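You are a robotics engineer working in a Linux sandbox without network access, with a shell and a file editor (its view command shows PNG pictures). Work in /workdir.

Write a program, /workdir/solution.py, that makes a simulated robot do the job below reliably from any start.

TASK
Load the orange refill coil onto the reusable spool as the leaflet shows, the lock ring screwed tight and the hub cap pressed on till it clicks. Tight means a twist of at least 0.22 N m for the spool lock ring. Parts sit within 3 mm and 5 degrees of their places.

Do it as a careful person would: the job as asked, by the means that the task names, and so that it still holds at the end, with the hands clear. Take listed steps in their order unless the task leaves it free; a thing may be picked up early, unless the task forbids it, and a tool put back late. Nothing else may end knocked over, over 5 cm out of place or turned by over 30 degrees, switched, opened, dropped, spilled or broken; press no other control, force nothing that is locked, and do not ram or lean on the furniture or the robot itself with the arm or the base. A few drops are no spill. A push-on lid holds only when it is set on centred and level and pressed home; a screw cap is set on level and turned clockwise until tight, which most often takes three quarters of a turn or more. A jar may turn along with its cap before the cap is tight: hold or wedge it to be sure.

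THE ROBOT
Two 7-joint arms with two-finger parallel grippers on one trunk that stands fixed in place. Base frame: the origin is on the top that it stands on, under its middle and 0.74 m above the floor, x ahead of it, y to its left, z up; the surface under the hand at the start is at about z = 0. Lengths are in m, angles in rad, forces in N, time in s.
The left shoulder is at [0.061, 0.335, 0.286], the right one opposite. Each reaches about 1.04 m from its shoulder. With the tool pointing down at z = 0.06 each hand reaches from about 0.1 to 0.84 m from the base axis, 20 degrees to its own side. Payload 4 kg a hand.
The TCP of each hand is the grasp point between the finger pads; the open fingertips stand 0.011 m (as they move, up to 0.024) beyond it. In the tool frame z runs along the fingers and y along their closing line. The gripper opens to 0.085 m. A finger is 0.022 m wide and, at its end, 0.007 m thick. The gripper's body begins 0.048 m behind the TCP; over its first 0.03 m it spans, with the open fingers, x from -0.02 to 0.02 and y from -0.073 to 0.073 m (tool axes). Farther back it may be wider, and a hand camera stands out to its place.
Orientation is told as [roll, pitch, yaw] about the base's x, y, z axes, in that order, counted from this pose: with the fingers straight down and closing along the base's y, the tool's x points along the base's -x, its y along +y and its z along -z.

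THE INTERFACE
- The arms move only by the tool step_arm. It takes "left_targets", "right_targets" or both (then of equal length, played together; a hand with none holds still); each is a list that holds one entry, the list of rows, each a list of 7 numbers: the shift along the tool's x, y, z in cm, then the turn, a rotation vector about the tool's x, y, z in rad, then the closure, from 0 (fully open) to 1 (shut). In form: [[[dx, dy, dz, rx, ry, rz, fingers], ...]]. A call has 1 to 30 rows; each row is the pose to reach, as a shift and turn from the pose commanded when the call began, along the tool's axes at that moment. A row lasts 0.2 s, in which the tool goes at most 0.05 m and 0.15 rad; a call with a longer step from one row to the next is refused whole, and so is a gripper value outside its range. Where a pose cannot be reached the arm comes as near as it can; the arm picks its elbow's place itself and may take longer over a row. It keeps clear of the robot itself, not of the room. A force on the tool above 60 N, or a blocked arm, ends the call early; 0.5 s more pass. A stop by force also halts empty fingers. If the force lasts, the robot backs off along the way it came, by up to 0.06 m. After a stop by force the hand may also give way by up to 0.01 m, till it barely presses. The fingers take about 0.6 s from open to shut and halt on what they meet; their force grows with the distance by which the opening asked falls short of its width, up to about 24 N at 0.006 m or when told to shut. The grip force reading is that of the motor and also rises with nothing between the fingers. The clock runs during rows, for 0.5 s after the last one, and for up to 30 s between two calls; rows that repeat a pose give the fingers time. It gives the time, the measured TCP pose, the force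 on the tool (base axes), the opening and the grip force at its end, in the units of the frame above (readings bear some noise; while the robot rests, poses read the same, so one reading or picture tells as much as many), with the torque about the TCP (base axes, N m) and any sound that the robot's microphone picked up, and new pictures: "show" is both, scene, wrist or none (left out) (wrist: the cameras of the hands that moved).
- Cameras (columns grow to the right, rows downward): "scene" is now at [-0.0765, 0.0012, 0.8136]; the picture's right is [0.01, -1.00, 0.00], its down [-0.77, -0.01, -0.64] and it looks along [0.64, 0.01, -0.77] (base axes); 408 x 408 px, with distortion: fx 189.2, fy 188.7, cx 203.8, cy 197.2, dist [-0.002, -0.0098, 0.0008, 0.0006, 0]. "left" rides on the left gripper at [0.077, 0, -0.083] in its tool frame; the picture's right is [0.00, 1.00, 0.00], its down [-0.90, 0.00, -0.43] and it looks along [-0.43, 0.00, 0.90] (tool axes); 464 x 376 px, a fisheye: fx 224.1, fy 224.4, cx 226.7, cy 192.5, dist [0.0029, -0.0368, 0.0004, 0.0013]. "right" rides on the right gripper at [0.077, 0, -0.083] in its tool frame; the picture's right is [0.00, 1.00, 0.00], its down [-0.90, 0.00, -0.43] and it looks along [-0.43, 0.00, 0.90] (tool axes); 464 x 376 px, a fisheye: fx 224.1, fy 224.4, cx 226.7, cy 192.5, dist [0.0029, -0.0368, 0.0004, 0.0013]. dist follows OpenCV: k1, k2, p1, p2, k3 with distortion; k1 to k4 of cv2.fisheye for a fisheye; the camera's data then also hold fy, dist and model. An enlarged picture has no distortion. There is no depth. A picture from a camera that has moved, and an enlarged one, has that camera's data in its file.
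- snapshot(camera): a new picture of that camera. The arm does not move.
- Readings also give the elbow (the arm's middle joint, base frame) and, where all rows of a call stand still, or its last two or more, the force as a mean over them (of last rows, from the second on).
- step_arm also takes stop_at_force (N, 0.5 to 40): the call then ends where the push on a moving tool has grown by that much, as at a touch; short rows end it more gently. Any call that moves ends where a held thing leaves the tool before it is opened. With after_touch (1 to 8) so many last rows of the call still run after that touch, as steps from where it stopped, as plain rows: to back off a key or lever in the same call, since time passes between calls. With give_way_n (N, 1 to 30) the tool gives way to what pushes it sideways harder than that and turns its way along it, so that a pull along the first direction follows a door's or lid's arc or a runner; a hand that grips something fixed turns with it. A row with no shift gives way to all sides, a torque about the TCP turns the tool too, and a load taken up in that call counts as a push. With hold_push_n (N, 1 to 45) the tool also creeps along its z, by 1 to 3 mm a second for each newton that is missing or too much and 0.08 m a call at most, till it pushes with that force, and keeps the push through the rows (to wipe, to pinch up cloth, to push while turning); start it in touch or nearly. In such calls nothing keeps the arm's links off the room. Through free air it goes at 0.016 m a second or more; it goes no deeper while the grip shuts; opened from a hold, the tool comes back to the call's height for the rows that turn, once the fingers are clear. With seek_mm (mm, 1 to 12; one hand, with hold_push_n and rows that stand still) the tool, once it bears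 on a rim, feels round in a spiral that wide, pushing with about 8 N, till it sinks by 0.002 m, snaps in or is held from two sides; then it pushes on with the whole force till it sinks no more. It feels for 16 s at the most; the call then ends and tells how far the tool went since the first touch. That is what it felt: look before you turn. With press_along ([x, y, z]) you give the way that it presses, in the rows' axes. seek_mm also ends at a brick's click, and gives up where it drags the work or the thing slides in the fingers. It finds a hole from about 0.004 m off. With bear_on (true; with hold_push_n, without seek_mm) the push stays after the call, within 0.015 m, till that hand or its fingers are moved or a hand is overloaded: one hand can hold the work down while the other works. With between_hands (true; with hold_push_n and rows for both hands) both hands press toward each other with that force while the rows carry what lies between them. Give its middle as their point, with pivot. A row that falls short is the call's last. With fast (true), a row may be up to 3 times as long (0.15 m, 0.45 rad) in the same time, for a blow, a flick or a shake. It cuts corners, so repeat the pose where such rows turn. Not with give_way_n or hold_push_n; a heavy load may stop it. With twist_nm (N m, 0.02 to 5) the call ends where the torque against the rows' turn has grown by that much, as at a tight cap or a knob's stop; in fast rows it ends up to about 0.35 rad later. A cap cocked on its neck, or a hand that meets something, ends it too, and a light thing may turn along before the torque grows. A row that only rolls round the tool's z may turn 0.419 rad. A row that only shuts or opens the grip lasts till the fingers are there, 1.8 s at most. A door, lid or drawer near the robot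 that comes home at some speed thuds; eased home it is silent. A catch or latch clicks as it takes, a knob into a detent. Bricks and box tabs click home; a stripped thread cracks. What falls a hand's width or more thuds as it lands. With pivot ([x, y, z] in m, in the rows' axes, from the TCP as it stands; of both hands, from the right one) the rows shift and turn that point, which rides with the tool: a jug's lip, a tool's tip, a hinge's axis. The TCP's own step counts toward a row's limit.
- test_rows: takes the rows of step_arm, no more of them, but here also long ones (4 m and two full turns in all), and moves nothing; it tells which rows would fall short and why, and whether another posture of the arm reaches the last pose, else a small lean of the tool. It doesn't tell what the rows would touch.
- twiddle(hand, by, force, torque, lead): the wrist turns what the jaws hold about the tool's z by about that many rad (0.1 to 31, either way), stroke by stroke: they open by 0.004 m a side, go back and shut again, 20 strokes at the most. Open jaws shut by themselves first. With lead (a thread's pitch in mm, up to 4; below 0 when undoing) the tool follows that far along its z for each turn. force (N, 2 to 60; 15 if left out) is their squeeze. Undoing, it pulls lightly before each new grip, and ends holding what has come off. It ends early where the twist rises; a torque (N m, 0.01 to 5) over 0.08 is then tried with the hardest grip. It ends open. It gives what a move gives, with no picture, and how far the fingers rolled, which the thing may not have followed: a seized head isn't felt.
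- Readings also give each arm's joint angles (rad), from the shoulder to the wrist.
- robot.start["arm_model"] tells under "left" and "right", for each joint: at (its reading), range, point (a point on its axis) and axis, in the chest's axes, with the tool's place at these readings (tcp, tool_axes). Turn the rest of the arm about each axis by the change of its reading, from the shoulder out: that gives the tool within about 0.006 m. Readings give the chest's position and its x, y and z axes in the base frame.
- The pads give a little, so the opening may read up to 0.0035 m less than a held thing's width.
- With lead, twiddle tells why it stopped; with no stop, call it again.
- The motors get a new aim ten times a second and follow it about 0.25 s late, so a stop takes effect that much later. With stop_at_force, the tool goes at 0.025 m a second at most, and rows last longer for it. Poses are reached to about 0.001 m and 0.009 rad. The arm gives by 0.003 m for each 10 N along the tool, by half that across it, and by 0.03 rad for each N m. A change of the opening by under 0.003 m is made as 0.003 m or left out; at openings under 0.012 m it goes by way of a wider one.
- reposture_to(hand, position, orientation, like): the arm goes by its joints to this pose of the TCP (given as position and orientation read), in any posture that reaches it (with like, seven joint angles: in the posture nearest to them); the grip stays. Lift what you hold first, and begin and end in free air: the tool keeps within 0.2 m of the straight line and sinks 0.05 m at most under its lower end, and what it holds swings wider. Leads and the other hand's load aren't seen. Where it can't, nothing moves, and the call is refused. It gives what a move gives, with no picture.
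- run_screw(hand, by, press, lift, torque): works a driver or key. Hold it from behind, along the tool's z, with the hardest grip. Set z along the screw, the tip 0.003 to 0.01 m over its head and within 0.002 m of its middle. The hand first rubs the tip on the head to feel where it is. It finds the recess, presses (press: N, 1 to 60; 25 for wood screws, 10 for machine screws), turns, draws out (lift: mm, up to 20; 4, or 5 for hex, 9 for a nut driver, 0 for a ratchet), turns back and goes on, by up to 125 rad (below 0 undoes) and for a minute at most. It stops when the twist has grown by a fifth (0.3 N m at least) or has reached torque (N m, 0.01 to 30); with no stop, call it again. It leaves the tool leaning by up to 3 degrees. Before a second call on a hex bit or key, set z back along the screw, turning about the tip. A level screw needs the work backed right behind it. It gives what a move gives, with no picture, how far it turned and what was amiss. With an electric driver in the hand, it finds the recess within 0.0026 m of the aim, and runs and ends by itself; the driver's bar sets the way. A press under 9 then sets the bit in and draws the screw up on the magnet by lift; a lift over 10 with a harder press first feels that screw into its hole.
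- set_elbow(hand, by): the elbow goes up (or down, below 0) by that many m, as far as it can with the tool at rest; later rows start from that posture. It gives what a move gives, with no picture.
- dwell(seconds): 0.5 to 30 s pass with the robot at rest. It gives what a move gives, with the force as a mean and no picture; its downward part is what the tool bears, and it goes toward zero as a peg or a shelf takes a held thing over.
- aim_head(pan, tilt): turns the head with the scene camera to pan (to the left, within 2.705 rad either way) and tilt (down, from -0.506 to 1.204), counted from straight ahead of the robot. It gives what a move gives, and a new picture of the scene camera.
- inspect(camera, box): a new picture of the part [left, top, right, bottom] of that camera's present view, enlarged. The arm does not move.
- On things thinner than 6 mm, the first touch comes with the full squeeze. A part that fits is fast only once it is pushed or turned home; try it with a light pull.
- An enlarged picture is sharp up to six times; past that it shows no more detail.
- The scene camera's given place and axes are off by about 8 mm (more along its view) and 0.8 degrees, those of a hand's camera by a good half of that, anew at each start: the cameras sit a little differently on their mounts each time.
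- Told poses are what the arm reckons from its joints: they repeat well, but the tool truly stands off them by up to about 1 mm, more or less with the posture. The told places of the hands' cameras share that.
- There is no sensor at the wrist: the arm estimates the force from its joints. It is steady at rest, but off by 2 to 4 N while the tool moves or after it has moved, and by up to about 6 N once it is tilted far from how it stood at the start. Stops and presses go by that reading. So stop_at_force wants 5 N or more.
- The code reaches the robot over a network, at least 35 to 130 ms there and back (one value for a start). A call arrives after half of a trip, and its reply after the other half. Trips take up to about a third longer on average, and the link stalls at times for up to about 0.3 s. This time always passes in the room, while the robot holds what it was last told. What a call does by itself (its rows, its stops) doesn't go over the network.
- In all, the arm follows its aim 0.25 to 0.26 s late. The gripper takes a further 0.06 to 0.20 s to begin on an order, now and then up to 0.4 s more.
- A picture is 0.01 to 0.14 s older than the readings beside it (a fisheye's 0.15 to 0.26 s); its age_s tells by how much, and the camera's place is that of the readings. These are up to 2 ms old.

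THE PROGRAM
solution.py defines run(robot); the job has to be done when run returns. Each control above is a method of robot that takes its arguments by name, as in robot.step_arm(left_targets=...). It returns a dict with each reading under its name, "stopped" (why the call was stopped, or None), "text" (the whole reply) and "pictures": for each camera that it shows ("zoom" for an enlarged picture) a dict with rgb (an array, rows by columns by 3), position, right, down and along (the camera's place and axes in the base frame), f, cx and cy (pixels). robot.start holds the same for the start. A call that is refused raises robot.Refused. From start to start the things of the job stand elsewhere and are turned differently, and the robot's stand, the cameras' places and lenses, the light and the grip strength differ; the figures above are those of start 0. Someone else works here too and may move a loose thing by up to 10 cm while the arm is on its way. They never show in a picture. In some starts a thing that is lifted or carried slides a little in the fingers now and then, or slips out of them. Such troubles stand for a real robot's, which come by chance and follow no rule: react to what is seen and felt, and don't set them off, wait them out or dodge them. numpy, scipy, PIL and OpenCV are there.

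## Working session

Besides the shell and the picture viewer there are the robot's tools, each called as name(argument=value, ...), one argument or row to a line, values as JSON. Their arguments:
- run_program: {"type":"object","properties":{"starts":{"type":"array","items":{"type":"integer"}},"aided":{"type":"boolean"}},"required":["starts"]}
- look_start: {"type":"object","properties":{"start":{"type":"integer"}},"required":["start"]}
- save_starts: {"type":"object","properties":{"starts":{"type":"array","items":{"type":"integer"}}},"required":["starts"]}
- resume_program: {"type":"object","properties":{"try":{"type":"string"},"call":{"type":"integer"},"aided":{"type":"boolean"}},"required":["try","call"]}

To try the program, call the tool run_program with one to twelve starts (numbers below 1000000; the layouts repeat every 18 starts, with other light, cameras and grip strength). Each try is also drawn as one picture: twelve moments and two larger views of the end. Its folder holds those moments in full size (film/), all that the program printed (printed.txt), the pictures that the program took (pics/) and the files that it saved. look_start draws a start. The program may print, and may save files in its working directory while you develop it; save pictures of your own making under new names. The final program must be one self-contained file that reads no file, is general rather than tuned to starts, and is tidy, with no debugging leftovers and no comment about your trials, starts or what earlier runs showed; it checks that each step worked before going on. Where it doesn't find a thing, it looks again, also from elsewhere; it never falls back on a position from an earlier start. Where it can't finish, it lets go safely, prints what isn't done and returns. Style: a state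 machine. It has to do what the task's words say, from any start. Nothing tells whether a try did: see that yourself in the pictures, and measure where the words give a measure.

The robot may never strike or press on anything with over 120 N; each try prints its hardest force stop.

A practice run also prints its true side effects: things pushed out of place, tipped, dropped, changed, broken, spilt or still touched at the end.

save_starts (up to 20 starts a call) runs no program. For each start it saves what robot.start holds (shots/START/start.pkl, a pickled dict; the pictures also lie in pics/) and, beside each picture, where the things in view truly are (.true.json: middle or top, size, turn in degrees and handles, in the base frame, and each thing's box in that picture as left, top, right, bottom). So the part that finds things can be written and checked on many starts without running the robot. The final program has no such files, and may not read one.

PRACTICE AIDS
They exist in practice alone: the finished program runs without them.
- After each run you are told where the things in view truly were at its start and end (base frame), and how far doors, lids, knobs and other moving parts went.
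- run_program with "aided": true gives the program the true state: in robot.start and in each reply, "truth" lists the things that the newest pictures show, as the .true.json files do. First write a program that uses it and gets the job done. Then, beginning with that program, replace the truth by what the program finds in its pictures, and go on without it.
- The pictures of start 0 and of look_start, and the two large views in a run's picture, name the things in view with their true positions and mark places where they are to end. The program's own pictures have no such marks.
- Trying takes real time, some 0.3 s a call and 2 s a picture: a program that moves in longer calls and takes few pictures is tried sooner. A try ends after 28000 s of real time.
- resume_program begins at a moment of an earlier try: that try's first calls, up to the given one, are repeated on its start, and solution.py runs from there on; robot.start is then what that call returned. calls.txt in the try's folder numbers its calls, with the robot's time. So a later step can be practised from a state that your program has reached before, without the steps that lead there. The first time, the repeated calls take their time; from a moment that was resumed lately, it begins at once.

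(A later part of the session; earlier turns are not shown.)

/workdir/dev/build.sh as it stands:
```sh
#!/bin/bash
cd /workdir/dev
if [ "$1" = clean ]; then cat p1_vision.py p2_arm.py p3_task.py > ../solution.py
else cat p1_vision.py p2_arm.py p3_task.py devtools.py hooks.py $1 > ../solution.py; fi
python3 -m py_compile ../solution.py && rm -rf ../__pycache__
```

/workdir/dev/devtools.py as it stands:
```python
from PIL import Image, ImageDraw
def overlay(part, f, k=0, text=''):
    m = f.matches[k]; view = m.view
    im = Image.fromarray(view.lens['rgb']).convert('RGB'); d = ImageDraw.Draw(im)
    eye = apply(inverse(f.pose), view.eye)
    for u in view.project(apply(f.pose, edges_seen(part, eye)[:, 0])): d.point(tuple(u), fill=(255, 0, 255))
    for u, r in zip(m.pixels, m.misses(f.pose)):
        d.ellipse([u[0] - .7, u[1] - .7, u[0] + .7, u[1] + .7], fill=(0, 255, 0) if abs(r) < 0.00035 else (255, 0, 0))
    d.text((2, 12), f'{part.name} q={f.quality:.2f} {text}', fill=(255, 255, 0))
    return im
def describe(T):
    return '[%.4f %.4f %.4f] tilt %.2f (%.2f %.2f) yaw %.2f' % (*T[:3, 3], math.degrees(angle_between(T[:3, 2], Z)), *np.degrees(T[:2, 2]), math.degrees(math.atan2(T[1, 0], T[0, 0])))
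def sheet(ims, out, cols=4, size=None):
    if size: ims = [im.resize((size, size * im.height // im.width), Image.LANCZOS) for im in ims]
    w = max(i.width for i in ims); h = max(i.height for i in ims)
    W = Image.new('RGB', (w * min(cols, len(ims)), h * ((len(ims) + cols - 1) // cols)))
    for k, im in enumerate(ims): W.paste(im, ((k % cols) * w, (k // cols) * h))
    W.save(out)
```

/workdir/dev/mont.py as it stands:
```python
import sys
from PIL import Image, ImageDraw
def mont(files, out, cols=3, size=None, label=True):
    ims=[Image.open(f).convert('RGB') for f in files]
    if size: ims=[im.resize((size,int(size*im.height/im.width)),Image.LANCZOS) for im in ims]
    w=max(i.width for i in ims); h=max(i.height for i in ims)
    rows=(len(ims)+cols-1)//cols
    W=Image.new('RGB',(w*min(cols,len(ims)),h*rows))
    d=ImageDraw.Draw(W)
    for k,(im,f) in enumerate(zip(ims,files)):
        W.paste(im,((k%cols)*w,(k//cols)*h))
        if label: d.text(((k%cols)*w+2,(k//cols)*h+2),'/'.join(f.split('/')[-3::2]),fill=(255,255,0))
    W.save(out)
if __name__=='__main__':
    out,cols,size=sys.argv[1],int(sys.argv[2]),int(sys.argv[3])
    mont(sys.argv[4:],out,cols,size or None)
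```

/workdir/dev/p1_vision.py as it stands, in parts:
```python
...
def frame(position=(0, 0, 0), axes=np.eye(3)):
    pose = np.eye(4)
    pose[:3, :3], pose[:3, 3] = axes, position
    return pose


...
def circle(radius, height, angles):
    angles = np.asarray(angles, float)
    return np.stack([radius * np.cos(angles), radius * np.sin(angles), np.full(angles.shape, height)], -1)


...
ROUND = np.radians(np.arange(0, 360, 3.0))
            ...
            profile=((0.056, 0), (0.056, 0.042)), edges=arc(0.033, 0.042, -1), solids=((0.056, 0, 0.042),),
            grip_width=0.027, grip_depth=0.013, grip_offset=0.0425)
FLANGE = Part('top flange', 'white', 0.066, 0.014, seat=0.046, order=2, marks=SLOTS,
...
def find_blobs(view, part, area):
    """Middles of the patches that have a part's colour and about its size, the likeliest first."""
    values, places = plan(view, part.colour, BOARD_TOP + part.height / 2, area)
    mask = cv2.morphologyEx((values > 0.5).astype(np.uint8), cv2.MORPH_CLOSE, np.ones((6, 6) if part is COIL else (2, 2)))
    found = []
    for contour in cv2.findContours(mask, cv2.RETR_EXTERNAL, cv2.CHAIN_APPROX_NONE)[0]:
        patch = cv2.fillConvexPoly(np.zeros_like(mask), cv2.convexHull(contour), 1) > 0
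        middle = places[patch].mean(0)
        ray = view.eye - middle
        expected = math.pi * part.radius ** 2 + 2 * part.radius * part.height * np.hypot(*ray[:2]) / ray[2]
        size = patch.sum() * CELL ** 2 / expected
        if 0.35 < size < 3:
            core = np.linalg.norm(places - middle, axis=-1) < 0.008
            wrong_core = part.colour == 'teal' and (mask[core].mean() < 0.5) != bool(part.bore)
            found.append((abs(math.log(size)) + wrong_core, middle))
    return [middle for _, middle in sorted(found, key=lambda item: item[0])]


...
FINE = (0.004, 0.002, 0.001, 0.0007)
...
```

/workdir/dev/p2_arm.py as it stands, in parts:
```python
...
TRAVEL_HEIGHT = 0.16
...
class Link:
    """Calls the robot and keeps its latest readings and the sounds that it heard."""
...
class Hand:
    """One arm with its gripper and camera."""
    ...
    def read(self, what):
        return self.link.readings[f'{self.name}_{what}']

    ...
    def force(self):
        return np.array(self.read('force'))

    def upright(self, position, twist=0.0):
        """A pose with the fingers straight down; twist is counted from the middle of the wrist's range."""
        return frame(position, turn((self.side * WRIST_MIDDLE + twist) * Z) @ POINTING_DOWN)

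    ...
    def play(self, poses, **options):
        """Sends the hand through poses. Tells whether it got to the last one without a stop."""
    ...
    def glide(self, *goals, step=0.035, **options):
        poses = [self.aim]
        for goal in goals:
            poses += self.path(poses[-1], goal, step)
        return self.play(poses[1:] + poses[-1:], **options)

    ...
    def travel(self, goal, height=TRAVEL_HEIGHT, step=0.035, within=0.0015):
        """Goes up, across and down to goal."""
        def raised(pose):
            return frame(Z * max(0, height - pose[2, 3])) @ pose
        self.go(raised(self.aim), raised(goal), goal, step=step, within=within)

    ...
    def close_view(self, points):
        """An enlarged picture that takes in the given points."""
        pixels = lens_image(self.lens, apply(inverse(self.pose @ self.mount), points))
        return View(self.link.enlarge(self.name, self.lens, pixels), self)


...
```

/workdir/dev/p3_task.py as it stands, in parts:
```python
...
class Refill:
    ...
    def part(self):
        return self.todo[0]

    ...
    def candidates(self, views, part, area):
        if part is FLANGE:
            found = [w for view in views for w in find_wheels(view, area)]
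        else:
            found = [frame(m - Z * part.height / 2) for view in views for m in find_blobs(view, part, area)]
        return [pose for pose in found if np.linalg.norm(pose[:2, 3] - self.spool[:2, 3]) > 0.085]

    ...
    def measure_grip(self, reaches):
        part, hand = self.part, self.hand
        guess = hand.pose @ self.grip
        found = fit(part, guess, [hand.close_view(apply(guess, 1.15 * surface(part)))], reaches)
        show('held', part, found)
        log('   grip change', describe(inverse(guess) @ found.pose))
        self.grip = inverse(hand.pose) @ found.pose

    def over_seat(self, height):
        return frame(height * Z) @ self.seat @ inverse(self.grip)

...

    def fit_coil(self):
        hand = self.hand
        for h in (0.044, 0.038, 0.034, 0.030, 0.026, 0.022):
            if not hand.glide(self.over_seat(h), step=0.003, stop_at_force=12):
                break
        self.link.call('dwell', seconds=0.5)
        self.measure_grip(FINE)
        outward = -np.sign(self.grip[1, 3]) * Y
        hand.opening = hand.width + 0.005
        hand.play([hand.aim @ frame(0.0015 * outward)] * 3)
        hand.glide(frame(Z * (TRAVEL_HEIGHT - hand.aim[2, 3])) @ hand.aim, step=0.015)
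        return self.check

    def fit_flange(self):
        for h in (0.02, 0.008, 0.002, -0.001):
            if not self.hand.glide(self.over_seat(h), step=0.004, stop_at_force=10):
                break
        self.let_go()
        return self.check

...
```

```bash
cd /workdir/dev; cat > x1.py <<'E'
def run(robot):
    link = Link(robot); h = Hand(link, 'right'); l = Hand(link, 'left')
    T = {t['name']: np.array(t['centre']) for t in robot.start['truth']}
    c = T['desiccant capsule']; out = []
    for tw in (-2.2, -1.1, 0, 1.1, 2.2):
        h.travel(h.upright((*c[:2], 0.085), tw), height=0.1)
        v = h.close_view(c + circle(0.04, 0, ROUND))
        out.append(dict(pic=v.lens, base=v.base, mount=h.mount))
    print(link.readings['text'])
    pickle.dump(out, open('data.pkl', 'wb'))
E
./build.sh x1.py
```

```text
(no output)
```

run_program(
  starts=[13,14],
  aided=true,
)

```text
start 13: the program ran to its end; ended at 21 s after 11 calls; force stops 0; side effects: none; picture: runs/008_start13/film.png
truly, at the start (base frame, m): filament refill coil middle [0.577, -0.143, 0.03], turned 38.0 degrees; spool top flange middle [0.593, 0.243, 0.022], turned -107.0 degrees; desiccant capsule middle [0.57, -0.354, 0.015], turned 0.0 degrees; spool lock ring middle [0.653, 0.439, 0.014], turned -73.0 degrees; spool hub cap middle [0.469, -0.307, 0.018], turned 11.0 degrees; reusable spool body middle [0.51, 0.08, 0.048], turned 90.0 degrees; spool refill leaflet middle [0.208, 0.018, 0.133], turned 91.0 degrees; spool refill board middle [0.51, 0.08, 0.009], turned 90.0 degrees
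truly, at the end (base frame, m): filament refill coil middle [0.577, -0.143, 0.03], turned 38.0 degrees; spool top flange middle [0.593, 0.243, 0.022], turned -107.0 degrees; desiccant capsule middle [0.57, -0.354, 0.015], turned 0.0 degrees; spool lock ring middle [0.653, 0.439, 0.014], turned -73.0 degrees; spool hub cap middle [0.469, -0.307, 0.018], turned 11.0 degrees; reusable spool body middle [0.51, 0.08, 0.048], turned 90.0 degrees; spool refill leaflet middle [0.208, 0.018, 0.133], turned 91.0 degrees; spool refill board middle [0.51, 0.08, 0.009], turned 90.0 degrees
  1 step_ r t=4.8 [0.5094, -0.284, 0.1886] [-0.004, 0.002, -2.766] F [0.6, -2.0, 2.3] T [0.21, 0.15, 0.0] w 0.0851 q3 -0.2 q7 0.2 ez 0.66  
  2 step_ r t=8.6 [0.57, -0.3542, 0.0846] [0.002, 0.002, 1.581] F [-0.1, -2.6, 1.7] T [0.3, 0.32, 0.08] w 0.0851 q3 0.3 q7 -1.3 ez 0.60  
  4 step_ r t=11.5 [0.5694, -0.3536, 0.0849] [0.004, 0.003, 2.686] F [-0.4, -0.8, 1.8] T [-0.2, 0.12, 0.2] w 0.0851 q3 -0.0 q7 -0.4 ez 0.60  
  6 step_ r t=14.4 [0.5702, -0.3536, 0.0849] [0.002, -0.002, -2.501] F [-0.5, -2.7, 1.7] T [0.18, -0.08, -0.06] w 0.0851 q3 -0.3 q7 0.5 ez 0.60  
  8 step_ r t=17.4 [0.5704, -0.3541, 0.0847] [0.002, -0.002, -1.402] F [0.8, -2.1, 2.3] T [0.33, 0.23, 0.07] w 0.0851 q3 -0.6 q7 1.4 ez 0.58  
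  10 step_ r t=20.4 [0.5699, -0.3538, 0.0848] [0.002, 0.002, -0.298] F [-0.1, -2.0, 1.2] T [0.17, 0.16, 0.12] w 0.0851 q3 -0.9 q7 2.3 ez 0.55  
time_s: 20.4
left_position: [0.4119, 0.2057, 0.3608]
left_orientation: [0.0, 0.0, 0.0]
left_force: [0.0, 0.0, 0.0]
left_wrist_torque: [0.0, -0.03, 0.02]
left_grip_width: 0.0851
left_gripper_force: 0.1
left_joint angles: [-0.531, 0.335, -1.203, 1.503, 0.312, 1.518, 2.471]
left_elbow: [0.17, 0.4051, 0.6851]
right_position: [0.5699, -0.3538, 0.0848]
right_orientation: [0.002, 0.002, -0.298]
right_force: [-0.1, -2.0, 1.2]
right_wrist_torque: [0.17, 0.16, 0.12]
right_grip_width: 0.0851
right_gripper_force: 0.2
right_joint angles: [-0.525, 0.902, -0.857, 1.562, 0.757, 1.037, 2.299]
right_elbow: [0.3389, -0.5001, 0.5511]
right joints allow a turn about the tool's z of: [6.283, -1.047]
chest position: [-0.0002, 0.0001, 0.2858]
chest axes: [[1.0, 0.0, 0.0], [0.0, 1.0, 0.0], [0.0, 0.0, 1.0]]
head pan, tilt: [0.089, 0.876]

start 14: the program ran to its end; ended at 21 s after 11 calls; force stops 0; side effects: none; picture: runs/008_start14/film.png
truly, at the start (base frame, m): filament refill coil middle [0.533, -0.175, 0.03], turned 110.0 degrees; spool top flange middle [0.629, 0.277, 0.018], turned 72.0 degrees; desiccant capsule middle [0.54, -0.413, 0.015], turned -5.0 degrees; spool lock ring middle [0.64, 0.419, 0.012], turned 12.0 degrees; spool hub cap middle [0.463, -0.368, 0.016], turned 173.0 degrees; reusable spool body middle [0.51, 0.03, 0.048], turned 90.0 degrees; spool refill board middle [0.51, 0.03, 0.009], turned 90.0 degrees; spool refill leaflet middle [0.201, -0.009, 0.133], turned 92.0 degrees
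truly, at the end (base frame, m): filament refill coil middle [0.533, -0.175, 0.03], turned 110.0 degrees; spool top flange middle [0.629, 0.277, 0.018], turned 72.0 degrees; desiccant capsule middle [0.54, -0.413, 0.015], turned -5.0 degrees; spool lock ring middle [0.64, 0.419, 0.012], turned 12.0 degrees; spool hub cap middle [0.463, -0.368, 0.016], turned 173.0 degrees; reusable spool body middle [0.51, 0.03, 0.048], turned 90.0 degrees; spool refill board middle [0.51, 0.03, 0.009], turned 90.0 degrees; spool refill leaflet middle [0.201, -0.009, 0.133], turned 92.0 degrees
  1 step_ r t=4.8 [0.52, -0.3376, 0.1792] [-0.003, -0.004, -2.766] F [1.5, 2.5, 0.8] T [-0.46, 0.07, -0.04] w 0.0853 q3 -0.2 q7 0.3 ez 0.66  
  2 step_ r t=8.6 [0.5403, -0.4126, 0.0845] [0.0, -0.004, 1.585] F [0.6, 1.4, 0.1] T [-0.24, -0.03, -0.11] w 0.0853 q3 0.3 q7 -1.1 ez 0.61  
  4 step_ r t=11.5 [0.5398, -0.4125, 0.0849] [0.001, 0.002, 2.682] F [0.2, 0.5, -0.1] T [-0.23, -0.07, -0.02] w 0.0853 q3 0.0 q7 -0.3 ez 0.61  
  6 step_ r t=14.5 [0.54, -0.4127, 0.085] [0.0, 0.004, -2.501] F [0.7, 1.4, -0.3] T [-0.31, -0.03, -0.25] w 0.0853 q3 -0.3 q7 0.6 ez 0.61  
  8 step_ r t=17.4 [0.5403, -0.4124, 0.0852] [0.002, 0.0, -1.399] F [1.3, 1.5, -1.4] T [-0.47, 0.12, -0.17] w 0.0853 q3 -0.6 q7 1.5 ez 0.59  
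  10 step_ r t=20.4 [0.5403, -0.4124, 0.0851] [0.004, 0.002, -0.3] F [2.2, 1.1, 0.4] T [-0.41, 0.3, -0.28] w 0.0853 q3 -0.8 q7 2.4 ez 0.57  
time_s: 20.4
left_position: [0.4384, 0.138, 0.3052]
left_orientation: [0.0, -0.002, 0.0]
left_force: [0.2, 0.0, 0.1]
left_wrist_torque: [0.03, 0.03, 0.06]
left_grip_width: 0.0853
left_gripper_force: 0.1
left_joint angles: [0.012, 0.353, -0.644, 1.508, 0.215, 1.349, 2.468]
left_elbow: [0.202, 0.3351, 0.6822]
right_position: [0.5403, -0.4124, 0.0851]
right_orientation: [0.004, 0.002, -0.3]
right_force: [2.2, 1.1, 0.4]
right_wrist_torque: [-0.41, 0.3, -0.28]
right_grip_width: 0.0853
right_gripper_force: 0.2
right_joint angles: [-0.658, 0.85, -0.826, 1.649, 0.726, 0.976, 2.416]
right_elbow: [0.303, -0.527, 0.567]
right joints allow a turn about the tool's z of: [6.283, -0.873]
chest position: [0.0, -0.0001, 0.2859]
chest axes: [[1.0, 0.0, 0.0], [0.0, 1.0, 0.0], [0.0, 0.0, 1.0]]
head pan, tilt: [-0.026, 0.922]
```

```bash
cd /workdir; python3 dev/mont.py pics/m.png 5 376 runs/008_start13/pics/*zoom.png runs/008_start14/pics/*zoom.png
```

```text
(no output)
```

View /workdir/pics/m.png

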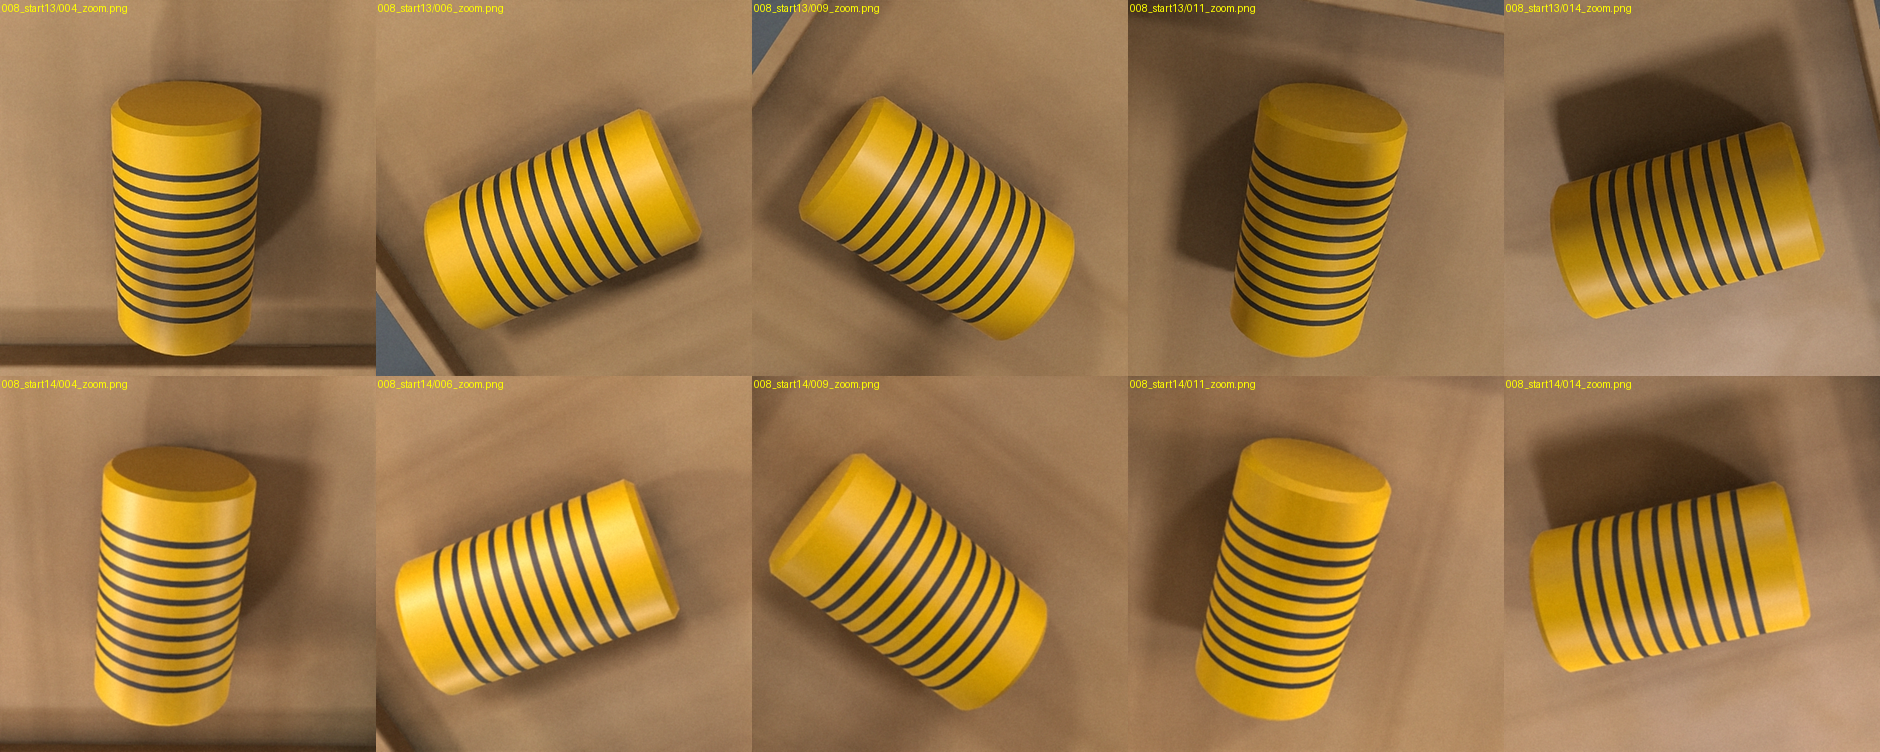

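```bash
cd /workdir/dev; python3 - <<'E'
import re
s=open('p1_vision.py').read()
s=s.replace("    return [middle for _, middle in sorted(found, key=lambda item: item[0])]","    return sorted(found, key=lambda item: item[0])")
s=s.replace("grip_width=0.027, grip_depth=0.013","grip_width=0.027, grip_depth=0.011")
open('p1_vision.py','w').write(s)
s=open('p3_task.py').read()
s=s.replace("found = [frame(m - Z * part.height / 2) for view in views for m in find_blobs(view, part, area)]",
"found = [frame(m - Z * part.height / 2) for _, m in sorted((b for view in views for b in find_blobs(view, part, area)), key=lambda b: b[0])]")
old=s[s.index("    def fit_coil(self):"):s.index("    def fit_flange(self):")]
new='''    def fit_coil(self):
        hand = self.hand
        outward = -np.sign(self.grip[1, 3]) * Y
        for h in (0.046, 0.042, 0.039, 0.036, 0.033, 0.030, 0.027, 0.024, 0.021):
            if not hand.glide(self.over_seat(h) @ frame(0.0004 * outward), step=0.003, stop_at_force=12) or hand.force[2] > 6:
                break
        self.measure_grip(FINE)
        hand.aim = hand.pose
        hand.opening = hand.width + 0.0035
        hand.play([hand.aim @ frame(0.0008 * outward)] * 3)
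        hand.glide(frame(Z * (TRAVEL_HEIGHT - hand.aim[2, 3])) @ hand.aim, step=0.015)
        return self.check

'''
s=s.replace(old,new)
open('p3_task.py','w').write(s)
E
./build.sh
```

```text
(no output)
```

run_program(
  starts=[6,1],
  aided=true,
)

```text
start 6: the program ran to its end; ended at 240 s after 175 calls; force stops 0; side effects: none; picture: runs/009_start6/film.png
truly, at the start (base frame, m): filament refill coil middle [0.549, -0.162, 0.03], turned 161.0 degrees; spool top flange middle [0.644, 0.182, 0.016], turned -88.0 degrees; desiccant capsule middle [0.534, -0.268, 0.035], turned 63.0 degrees; spool lock ring middle [0.487, 0.147, 0.015], turned -6.0 degrees; spool hub cap middle [0.477, -0.359, 0.018], turned 171.0 degrees; spool refill leaflet middle [0.245, 0.03, 0.133], turned 90.0 degrees; reusable spool body middle [0.51, 0.03, 0.048], turned 90.0 degrees; spool refill board middle [0.51, 0.03, 0.009], turned 90.0 degrees
truly, at the end (base frame, m): filament refill coil middle [0.509, 0.028, 0.037], turned -149.0 degrees; spool top flange middle [0.511, 0.028, 0.066], turned -91.0 degrees; desiccant capsule middle [0.512, 0.027, 0.071], turned 66.0 degrees; spool lock ring middle [0.511, 0.027, 0.084], turned -140.0 degrees; spool hub cap middle [0.517, 0.028, 0.099], turned 171.0 degrees; reusable spool body middle [0.51, 0.027, 0.051], turned 90.0 degrees; spool refill board middle [0.51, 0.03, 0.009], turned 90.0 degrees; spool refill leaflet middle [0.245, 0.03, 0.133], turned 90.0 degrees
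3 0.0 q7 0.0 ez 0.59  
  163 step_ r t=221.4 [0.5096, 0.0288, 0.1297] [0.002, 0.033, -2.438] F [0.5, 2.0, -2.2] T [-0.31, -0.03, 0.08] w 0.0429 q3 0.0 q7 0.0 ez 0.59  
    TRUE spool hub cap [0.51, 0.029, 0.112] yaw 172.0 tilt 0 [0.103, 0.121]
# held hub cap [0.5104 0.0296 0.1040] tilt 1.65 (0.39 -1.61) yaw 0.33 q 0.78 [29]
#    grip change [0.0003 0.0005 0.0011] tilt 1.44 (0.45 -1.37) yaw 0.37
  165 step_ r t=222.4 [0.5097, 0.0293, 0.1287] [0.028, 0.023, -2.445] F [-1.2, 1.4, -0.9] T [-0.3, -0.37, 0.04] w 0.0429 q3 0.0 q7 0.0 ez 0.59  
  166 step_ r t=225.4 [0.5098, 0.0291, 0.114] [0.023, 0.026, -2.445] F [0.0, 1.2, -1.2] T [-0.18, 0.01, 0.0] w 0.0429 q3 0.0 q7 0.0 ez 0.58 {'stop_at_force': 8} ["stopped in row 12 (right hand): the force on the tool changed by as much as was asked; the commanded pose now lies on the row's line, as far along as the tool got"]
# cap z 0.0043
  167 step_ r t=227.6 [0.5112, 0.0299, 0.1133] [0.017, 0.031, -2.446] F [-3.4, -2.9, 13.6] T [0.2, 0.0, 0.07] w 0.0429 q3 0.0 q7 0.0 ez 0.58 {'hold_push_n': 15} 
# cap z 0.0036
  168 step_ r t=229.7 [0.512, 0.0307, 0.1101] [0.012, 0.035, -2.445] F [-5.6, -2.8, 25.1] T [-0.17, 0.32, 0.05] w 0.0429 q3 0.0 q7 0.0 ez 0.58 {'hold_push_n': 25} 
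# cap z 0.0004
  169 step_ r t=231.8 [0.5122, 0.0307, 0.1099] [0.007, 0.037, -2.445] F [-8.3, -5.5, 34.5] T [-0.09, 0.51, 0.07] w 0.0429 q3 0.0 q7 0.0 ez 0.58 {'hold_push_n': 35} 
# cap z 0.0002
  170 step_ r t=234.0 [0.5124, 0.0308, 0.1097] [0.005, 0.035, -2.445] F [-11.7, -8.7, 46.1] T [-0.27, 0.71, 0.05] w 0.0429 q3 0.0 q7 0.0 ez 0.58 {'hold_push_n': 45} 
# cap z 0.0
  171 step_ r t=236.2 [0.512, 0.0299, 0.1097] [0.0, 0.031, -2.447] F [-0.8, -0.1, -1.2] T [0.07, -0.27, 0.0] w 0.0547 q3 0.0 q7 0.0 ez 0.58  
  172 step_ r t=237.8 [0.5105, 0.0304, 0.131] [0.019, 0.028, -2.447] F [-0.6, -0.5, -1.6] T [0.15, -0.22, 0.02] w 0.0547 q3 0.0 q7 0.0 ez 0.59  
  173 step_ r t=238.7 [0.5091, 0.0288, 0.1511] [0.019, -0.009, -2.445] F [-1.3, 1.3, -1.3] T [-0.17, -0.17, 0.08] w 0.0851 q3 0.0 q7 0.0 ez 0.59  
  174 step_ r t=239.6 [0.5107, 0.0294, 0.1795] [0.0, -0.002, -2.445] F [-0.3, 0.8, -2.3] T [-0.13, -0.15, 0.11] w 0.0851 q3 0.0 q7 0.0 ez 0.60  
    TRUE spool hub cap [0.517, 0.028, 0.099] yaw 171.0 tilt 3 [0.089, 0.109]
# spool spool body [0.5078 0.0272 0.0090] tilt 0.00 (-0.00 0.00) yaw -0.21 q 0.50 [30]
# seated hub cap [0.5240 0.0389 0.1107] tilt 8.83 (-8.28 -2.96) yaw -0.42 q 0.76 [31]
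#    off seat [0.0134 0.0096 0.0267] tilt 8.83 (-8.27 -2.98) yaw -0.27

start 1: the program ran to its end; ended at 144 s after 97 calls; force stops 0; side effects: none; picture: runs/009_start1/film.png
truly, at the start (base frame, m): filament refill coil middle [0.613, 0.039, 0.028], turned -9.0 degrees; spool top flange middle [0.493, 0.217, 0.024], turned 9.0 degrees; desiccant capsule middle [0.518, -0.39, 0.035], turned -168.0 degrees; spool lock ring middle [0.597, 0.371, 0.012], turned 35.0 degrees; spool hub cap middle [0.44, -0.282, 0.018], turned 92.0 degrees; reusable spool body middle [0.46, -0.02, 0.048], turned 90.0 degrees; spool refill board middle [0.46, -0.02, 0.009], turned 90.0 degrees; spool refill leaflet middle [0.195, -0.02, 0.133], turned 90.0 degrees
truly, at the end (base frame, m): filament refill coil middle [0.459, -0.022, 0.034], turned -33.0 degrees; spool top flange middle [0.46, -0.023, 0.063], turned 90.0 degrees; desiccant capsule middle [0.518, -0.39, 0.035], turned -168.0 degrees; spool lock ring middle [0.518, 0.109, 0.015], turned 79.0 degrees; spool hub cap middle [0.44, -0.282, 0.018], turned 92.0 degrees; reusable spool body middle [0.46, -0.022, 0.048], turned 90.0 degrees; spool refill board middle [0.46, -0.02, 0.009], turned 90.0 degrees; spool refill leaflet middle [0.195, -0.02, 0.133], turned 90.0 degrees
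q7 0.2 ez 0.70  
# overview lock ring [array([0.594, 0.37 ]), array([ 0.446, -0.278])]
# overview desiccant capsule [array([ 0.522, -0.384])]
# overview hub cap [array([ 0.444, -0.278]), array([0.592, 0.369])]
  88 step_ l t=131.6 [0.5947, 0.3692, 0.1601] [0.0, 0.004, -2.709] F [0.9, 0.9, -1.0] T [-0.4, 0.21, -0.11] w 0.0851 q3 0.6 q7 -0.0 ez 0.60  
    TRUE spool lock ring [0.597, 0.371, 0.012] yaw 35.0 tilt 12 [-0.001, 0.025]
# found lock ring [0.5970 0.3704 0.0075] tilt 12.09 (7.85 9.07) yaw -1.10 q 0.96 [13]
# grip 0.0002 0.1203 0.0042 1.0699 2.4
  91 step_ l t=134.1 [0.6056, 0.3804, 0.069] [0.085, -0.186, -2.721] F [1.6, 0.7, -1.5] T [-0.21, 0.31, -0.11] w 0.0721 q3 0.5 q7 0.1 ez 0.53  
    TRUE spool lock ring [0.597, 0.371, 0.012] yaw 35.0 tilt 12 [-0.001, 0.025]
# again lock ring [0.5969 0.3707 0.0065] tilt 11.95 (7.53 9.17) yaw -1.02 q 0.82 [14]
  93 step_ l t=136.8 [0.6004, 0.3747, 0.0282] [0.085, -0.186, -2.721] F [1.6, 0.7, -1.5] T [-0.09, 0.4, 0.04] w 0.0721 q3 0.5 q7 0.1 ez 0.52 {'stop_at_force': 10} 
  94 step_ l t=138.7 [0.6006, 0.3746, 0.0285] [0.085, -0.185, -2.721] F [1.9, 1.1, -2.0] T [-0.16, 0.41, 0.01] w 0.056 q3 0.5 q7 0.1 ez 0.52  
  95 step_ l t=140.1 [0.603, 0.3773, 0.0483] [0.085, -0.185, -2.721] F [1.3, -0.5, -1.7] T [-0.09, 0.3, -0.29] w 0.056 q3 0.5 q7 0.1 ez 0.52  
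    TRUE spool lock ring [0.599, 0.374, 0.032] yaw 36.0 tilt 12 [0.019, 0.045]
# held lock ring [0.5993 0.3735 0.0269] tilt 12.69 (8.62 9.17) yaw -1.03 q 0.85 [15]
#    grip change [-0.0001 0.0001 0.0006] tilt 1.10 (1.10 0.02) yaw 0.17
  97 step_ l t=144.1 [0.4986, 0.0896, 0.1213] [-0.033, -0.035, -1.754] F [0.4, 1.4, -1.2] T [-0.22, 0.08, -0.04] w 0.0003 q3 0.8 q7 -1.4 ez 0.59  ['stopped in row 16 (left hand): the held thing left the tool; the commanded pose is now the measured one']
Traceback (most recent call last):
  File "solution.py", line 956, in run
    job.run()
    ~~~~~~~^^
  File "solution.py", line 692, in run
    state = state()
  File "solution.py", line 830, in carry
    hand.travel(goal, height=goal[2, 3] + 0.005, step=0.025)
    ~~~~~~~~~~~^^^^^^^^^^^^^^^^^^^^^^^^^^^^^^^^^^^^^^^^^^^^^
  File "solution.py", line 630, in travel
    self.go(raised(self.aim), raised(goal), goal, step=step, within=within)
    ~~~~~~~^^^^^^^^^^^^^^^^^^^^^^^^^^^^^^^^^^^^^^^^^^^^^^^^^^^^^^^^^^^^^^^^
  File "solution.py", line 618, in go
    raise Setback(f'the {self.name} hand did not get where it was sent')
<run_path>.Setback: the left hand did not get where it was sent
```

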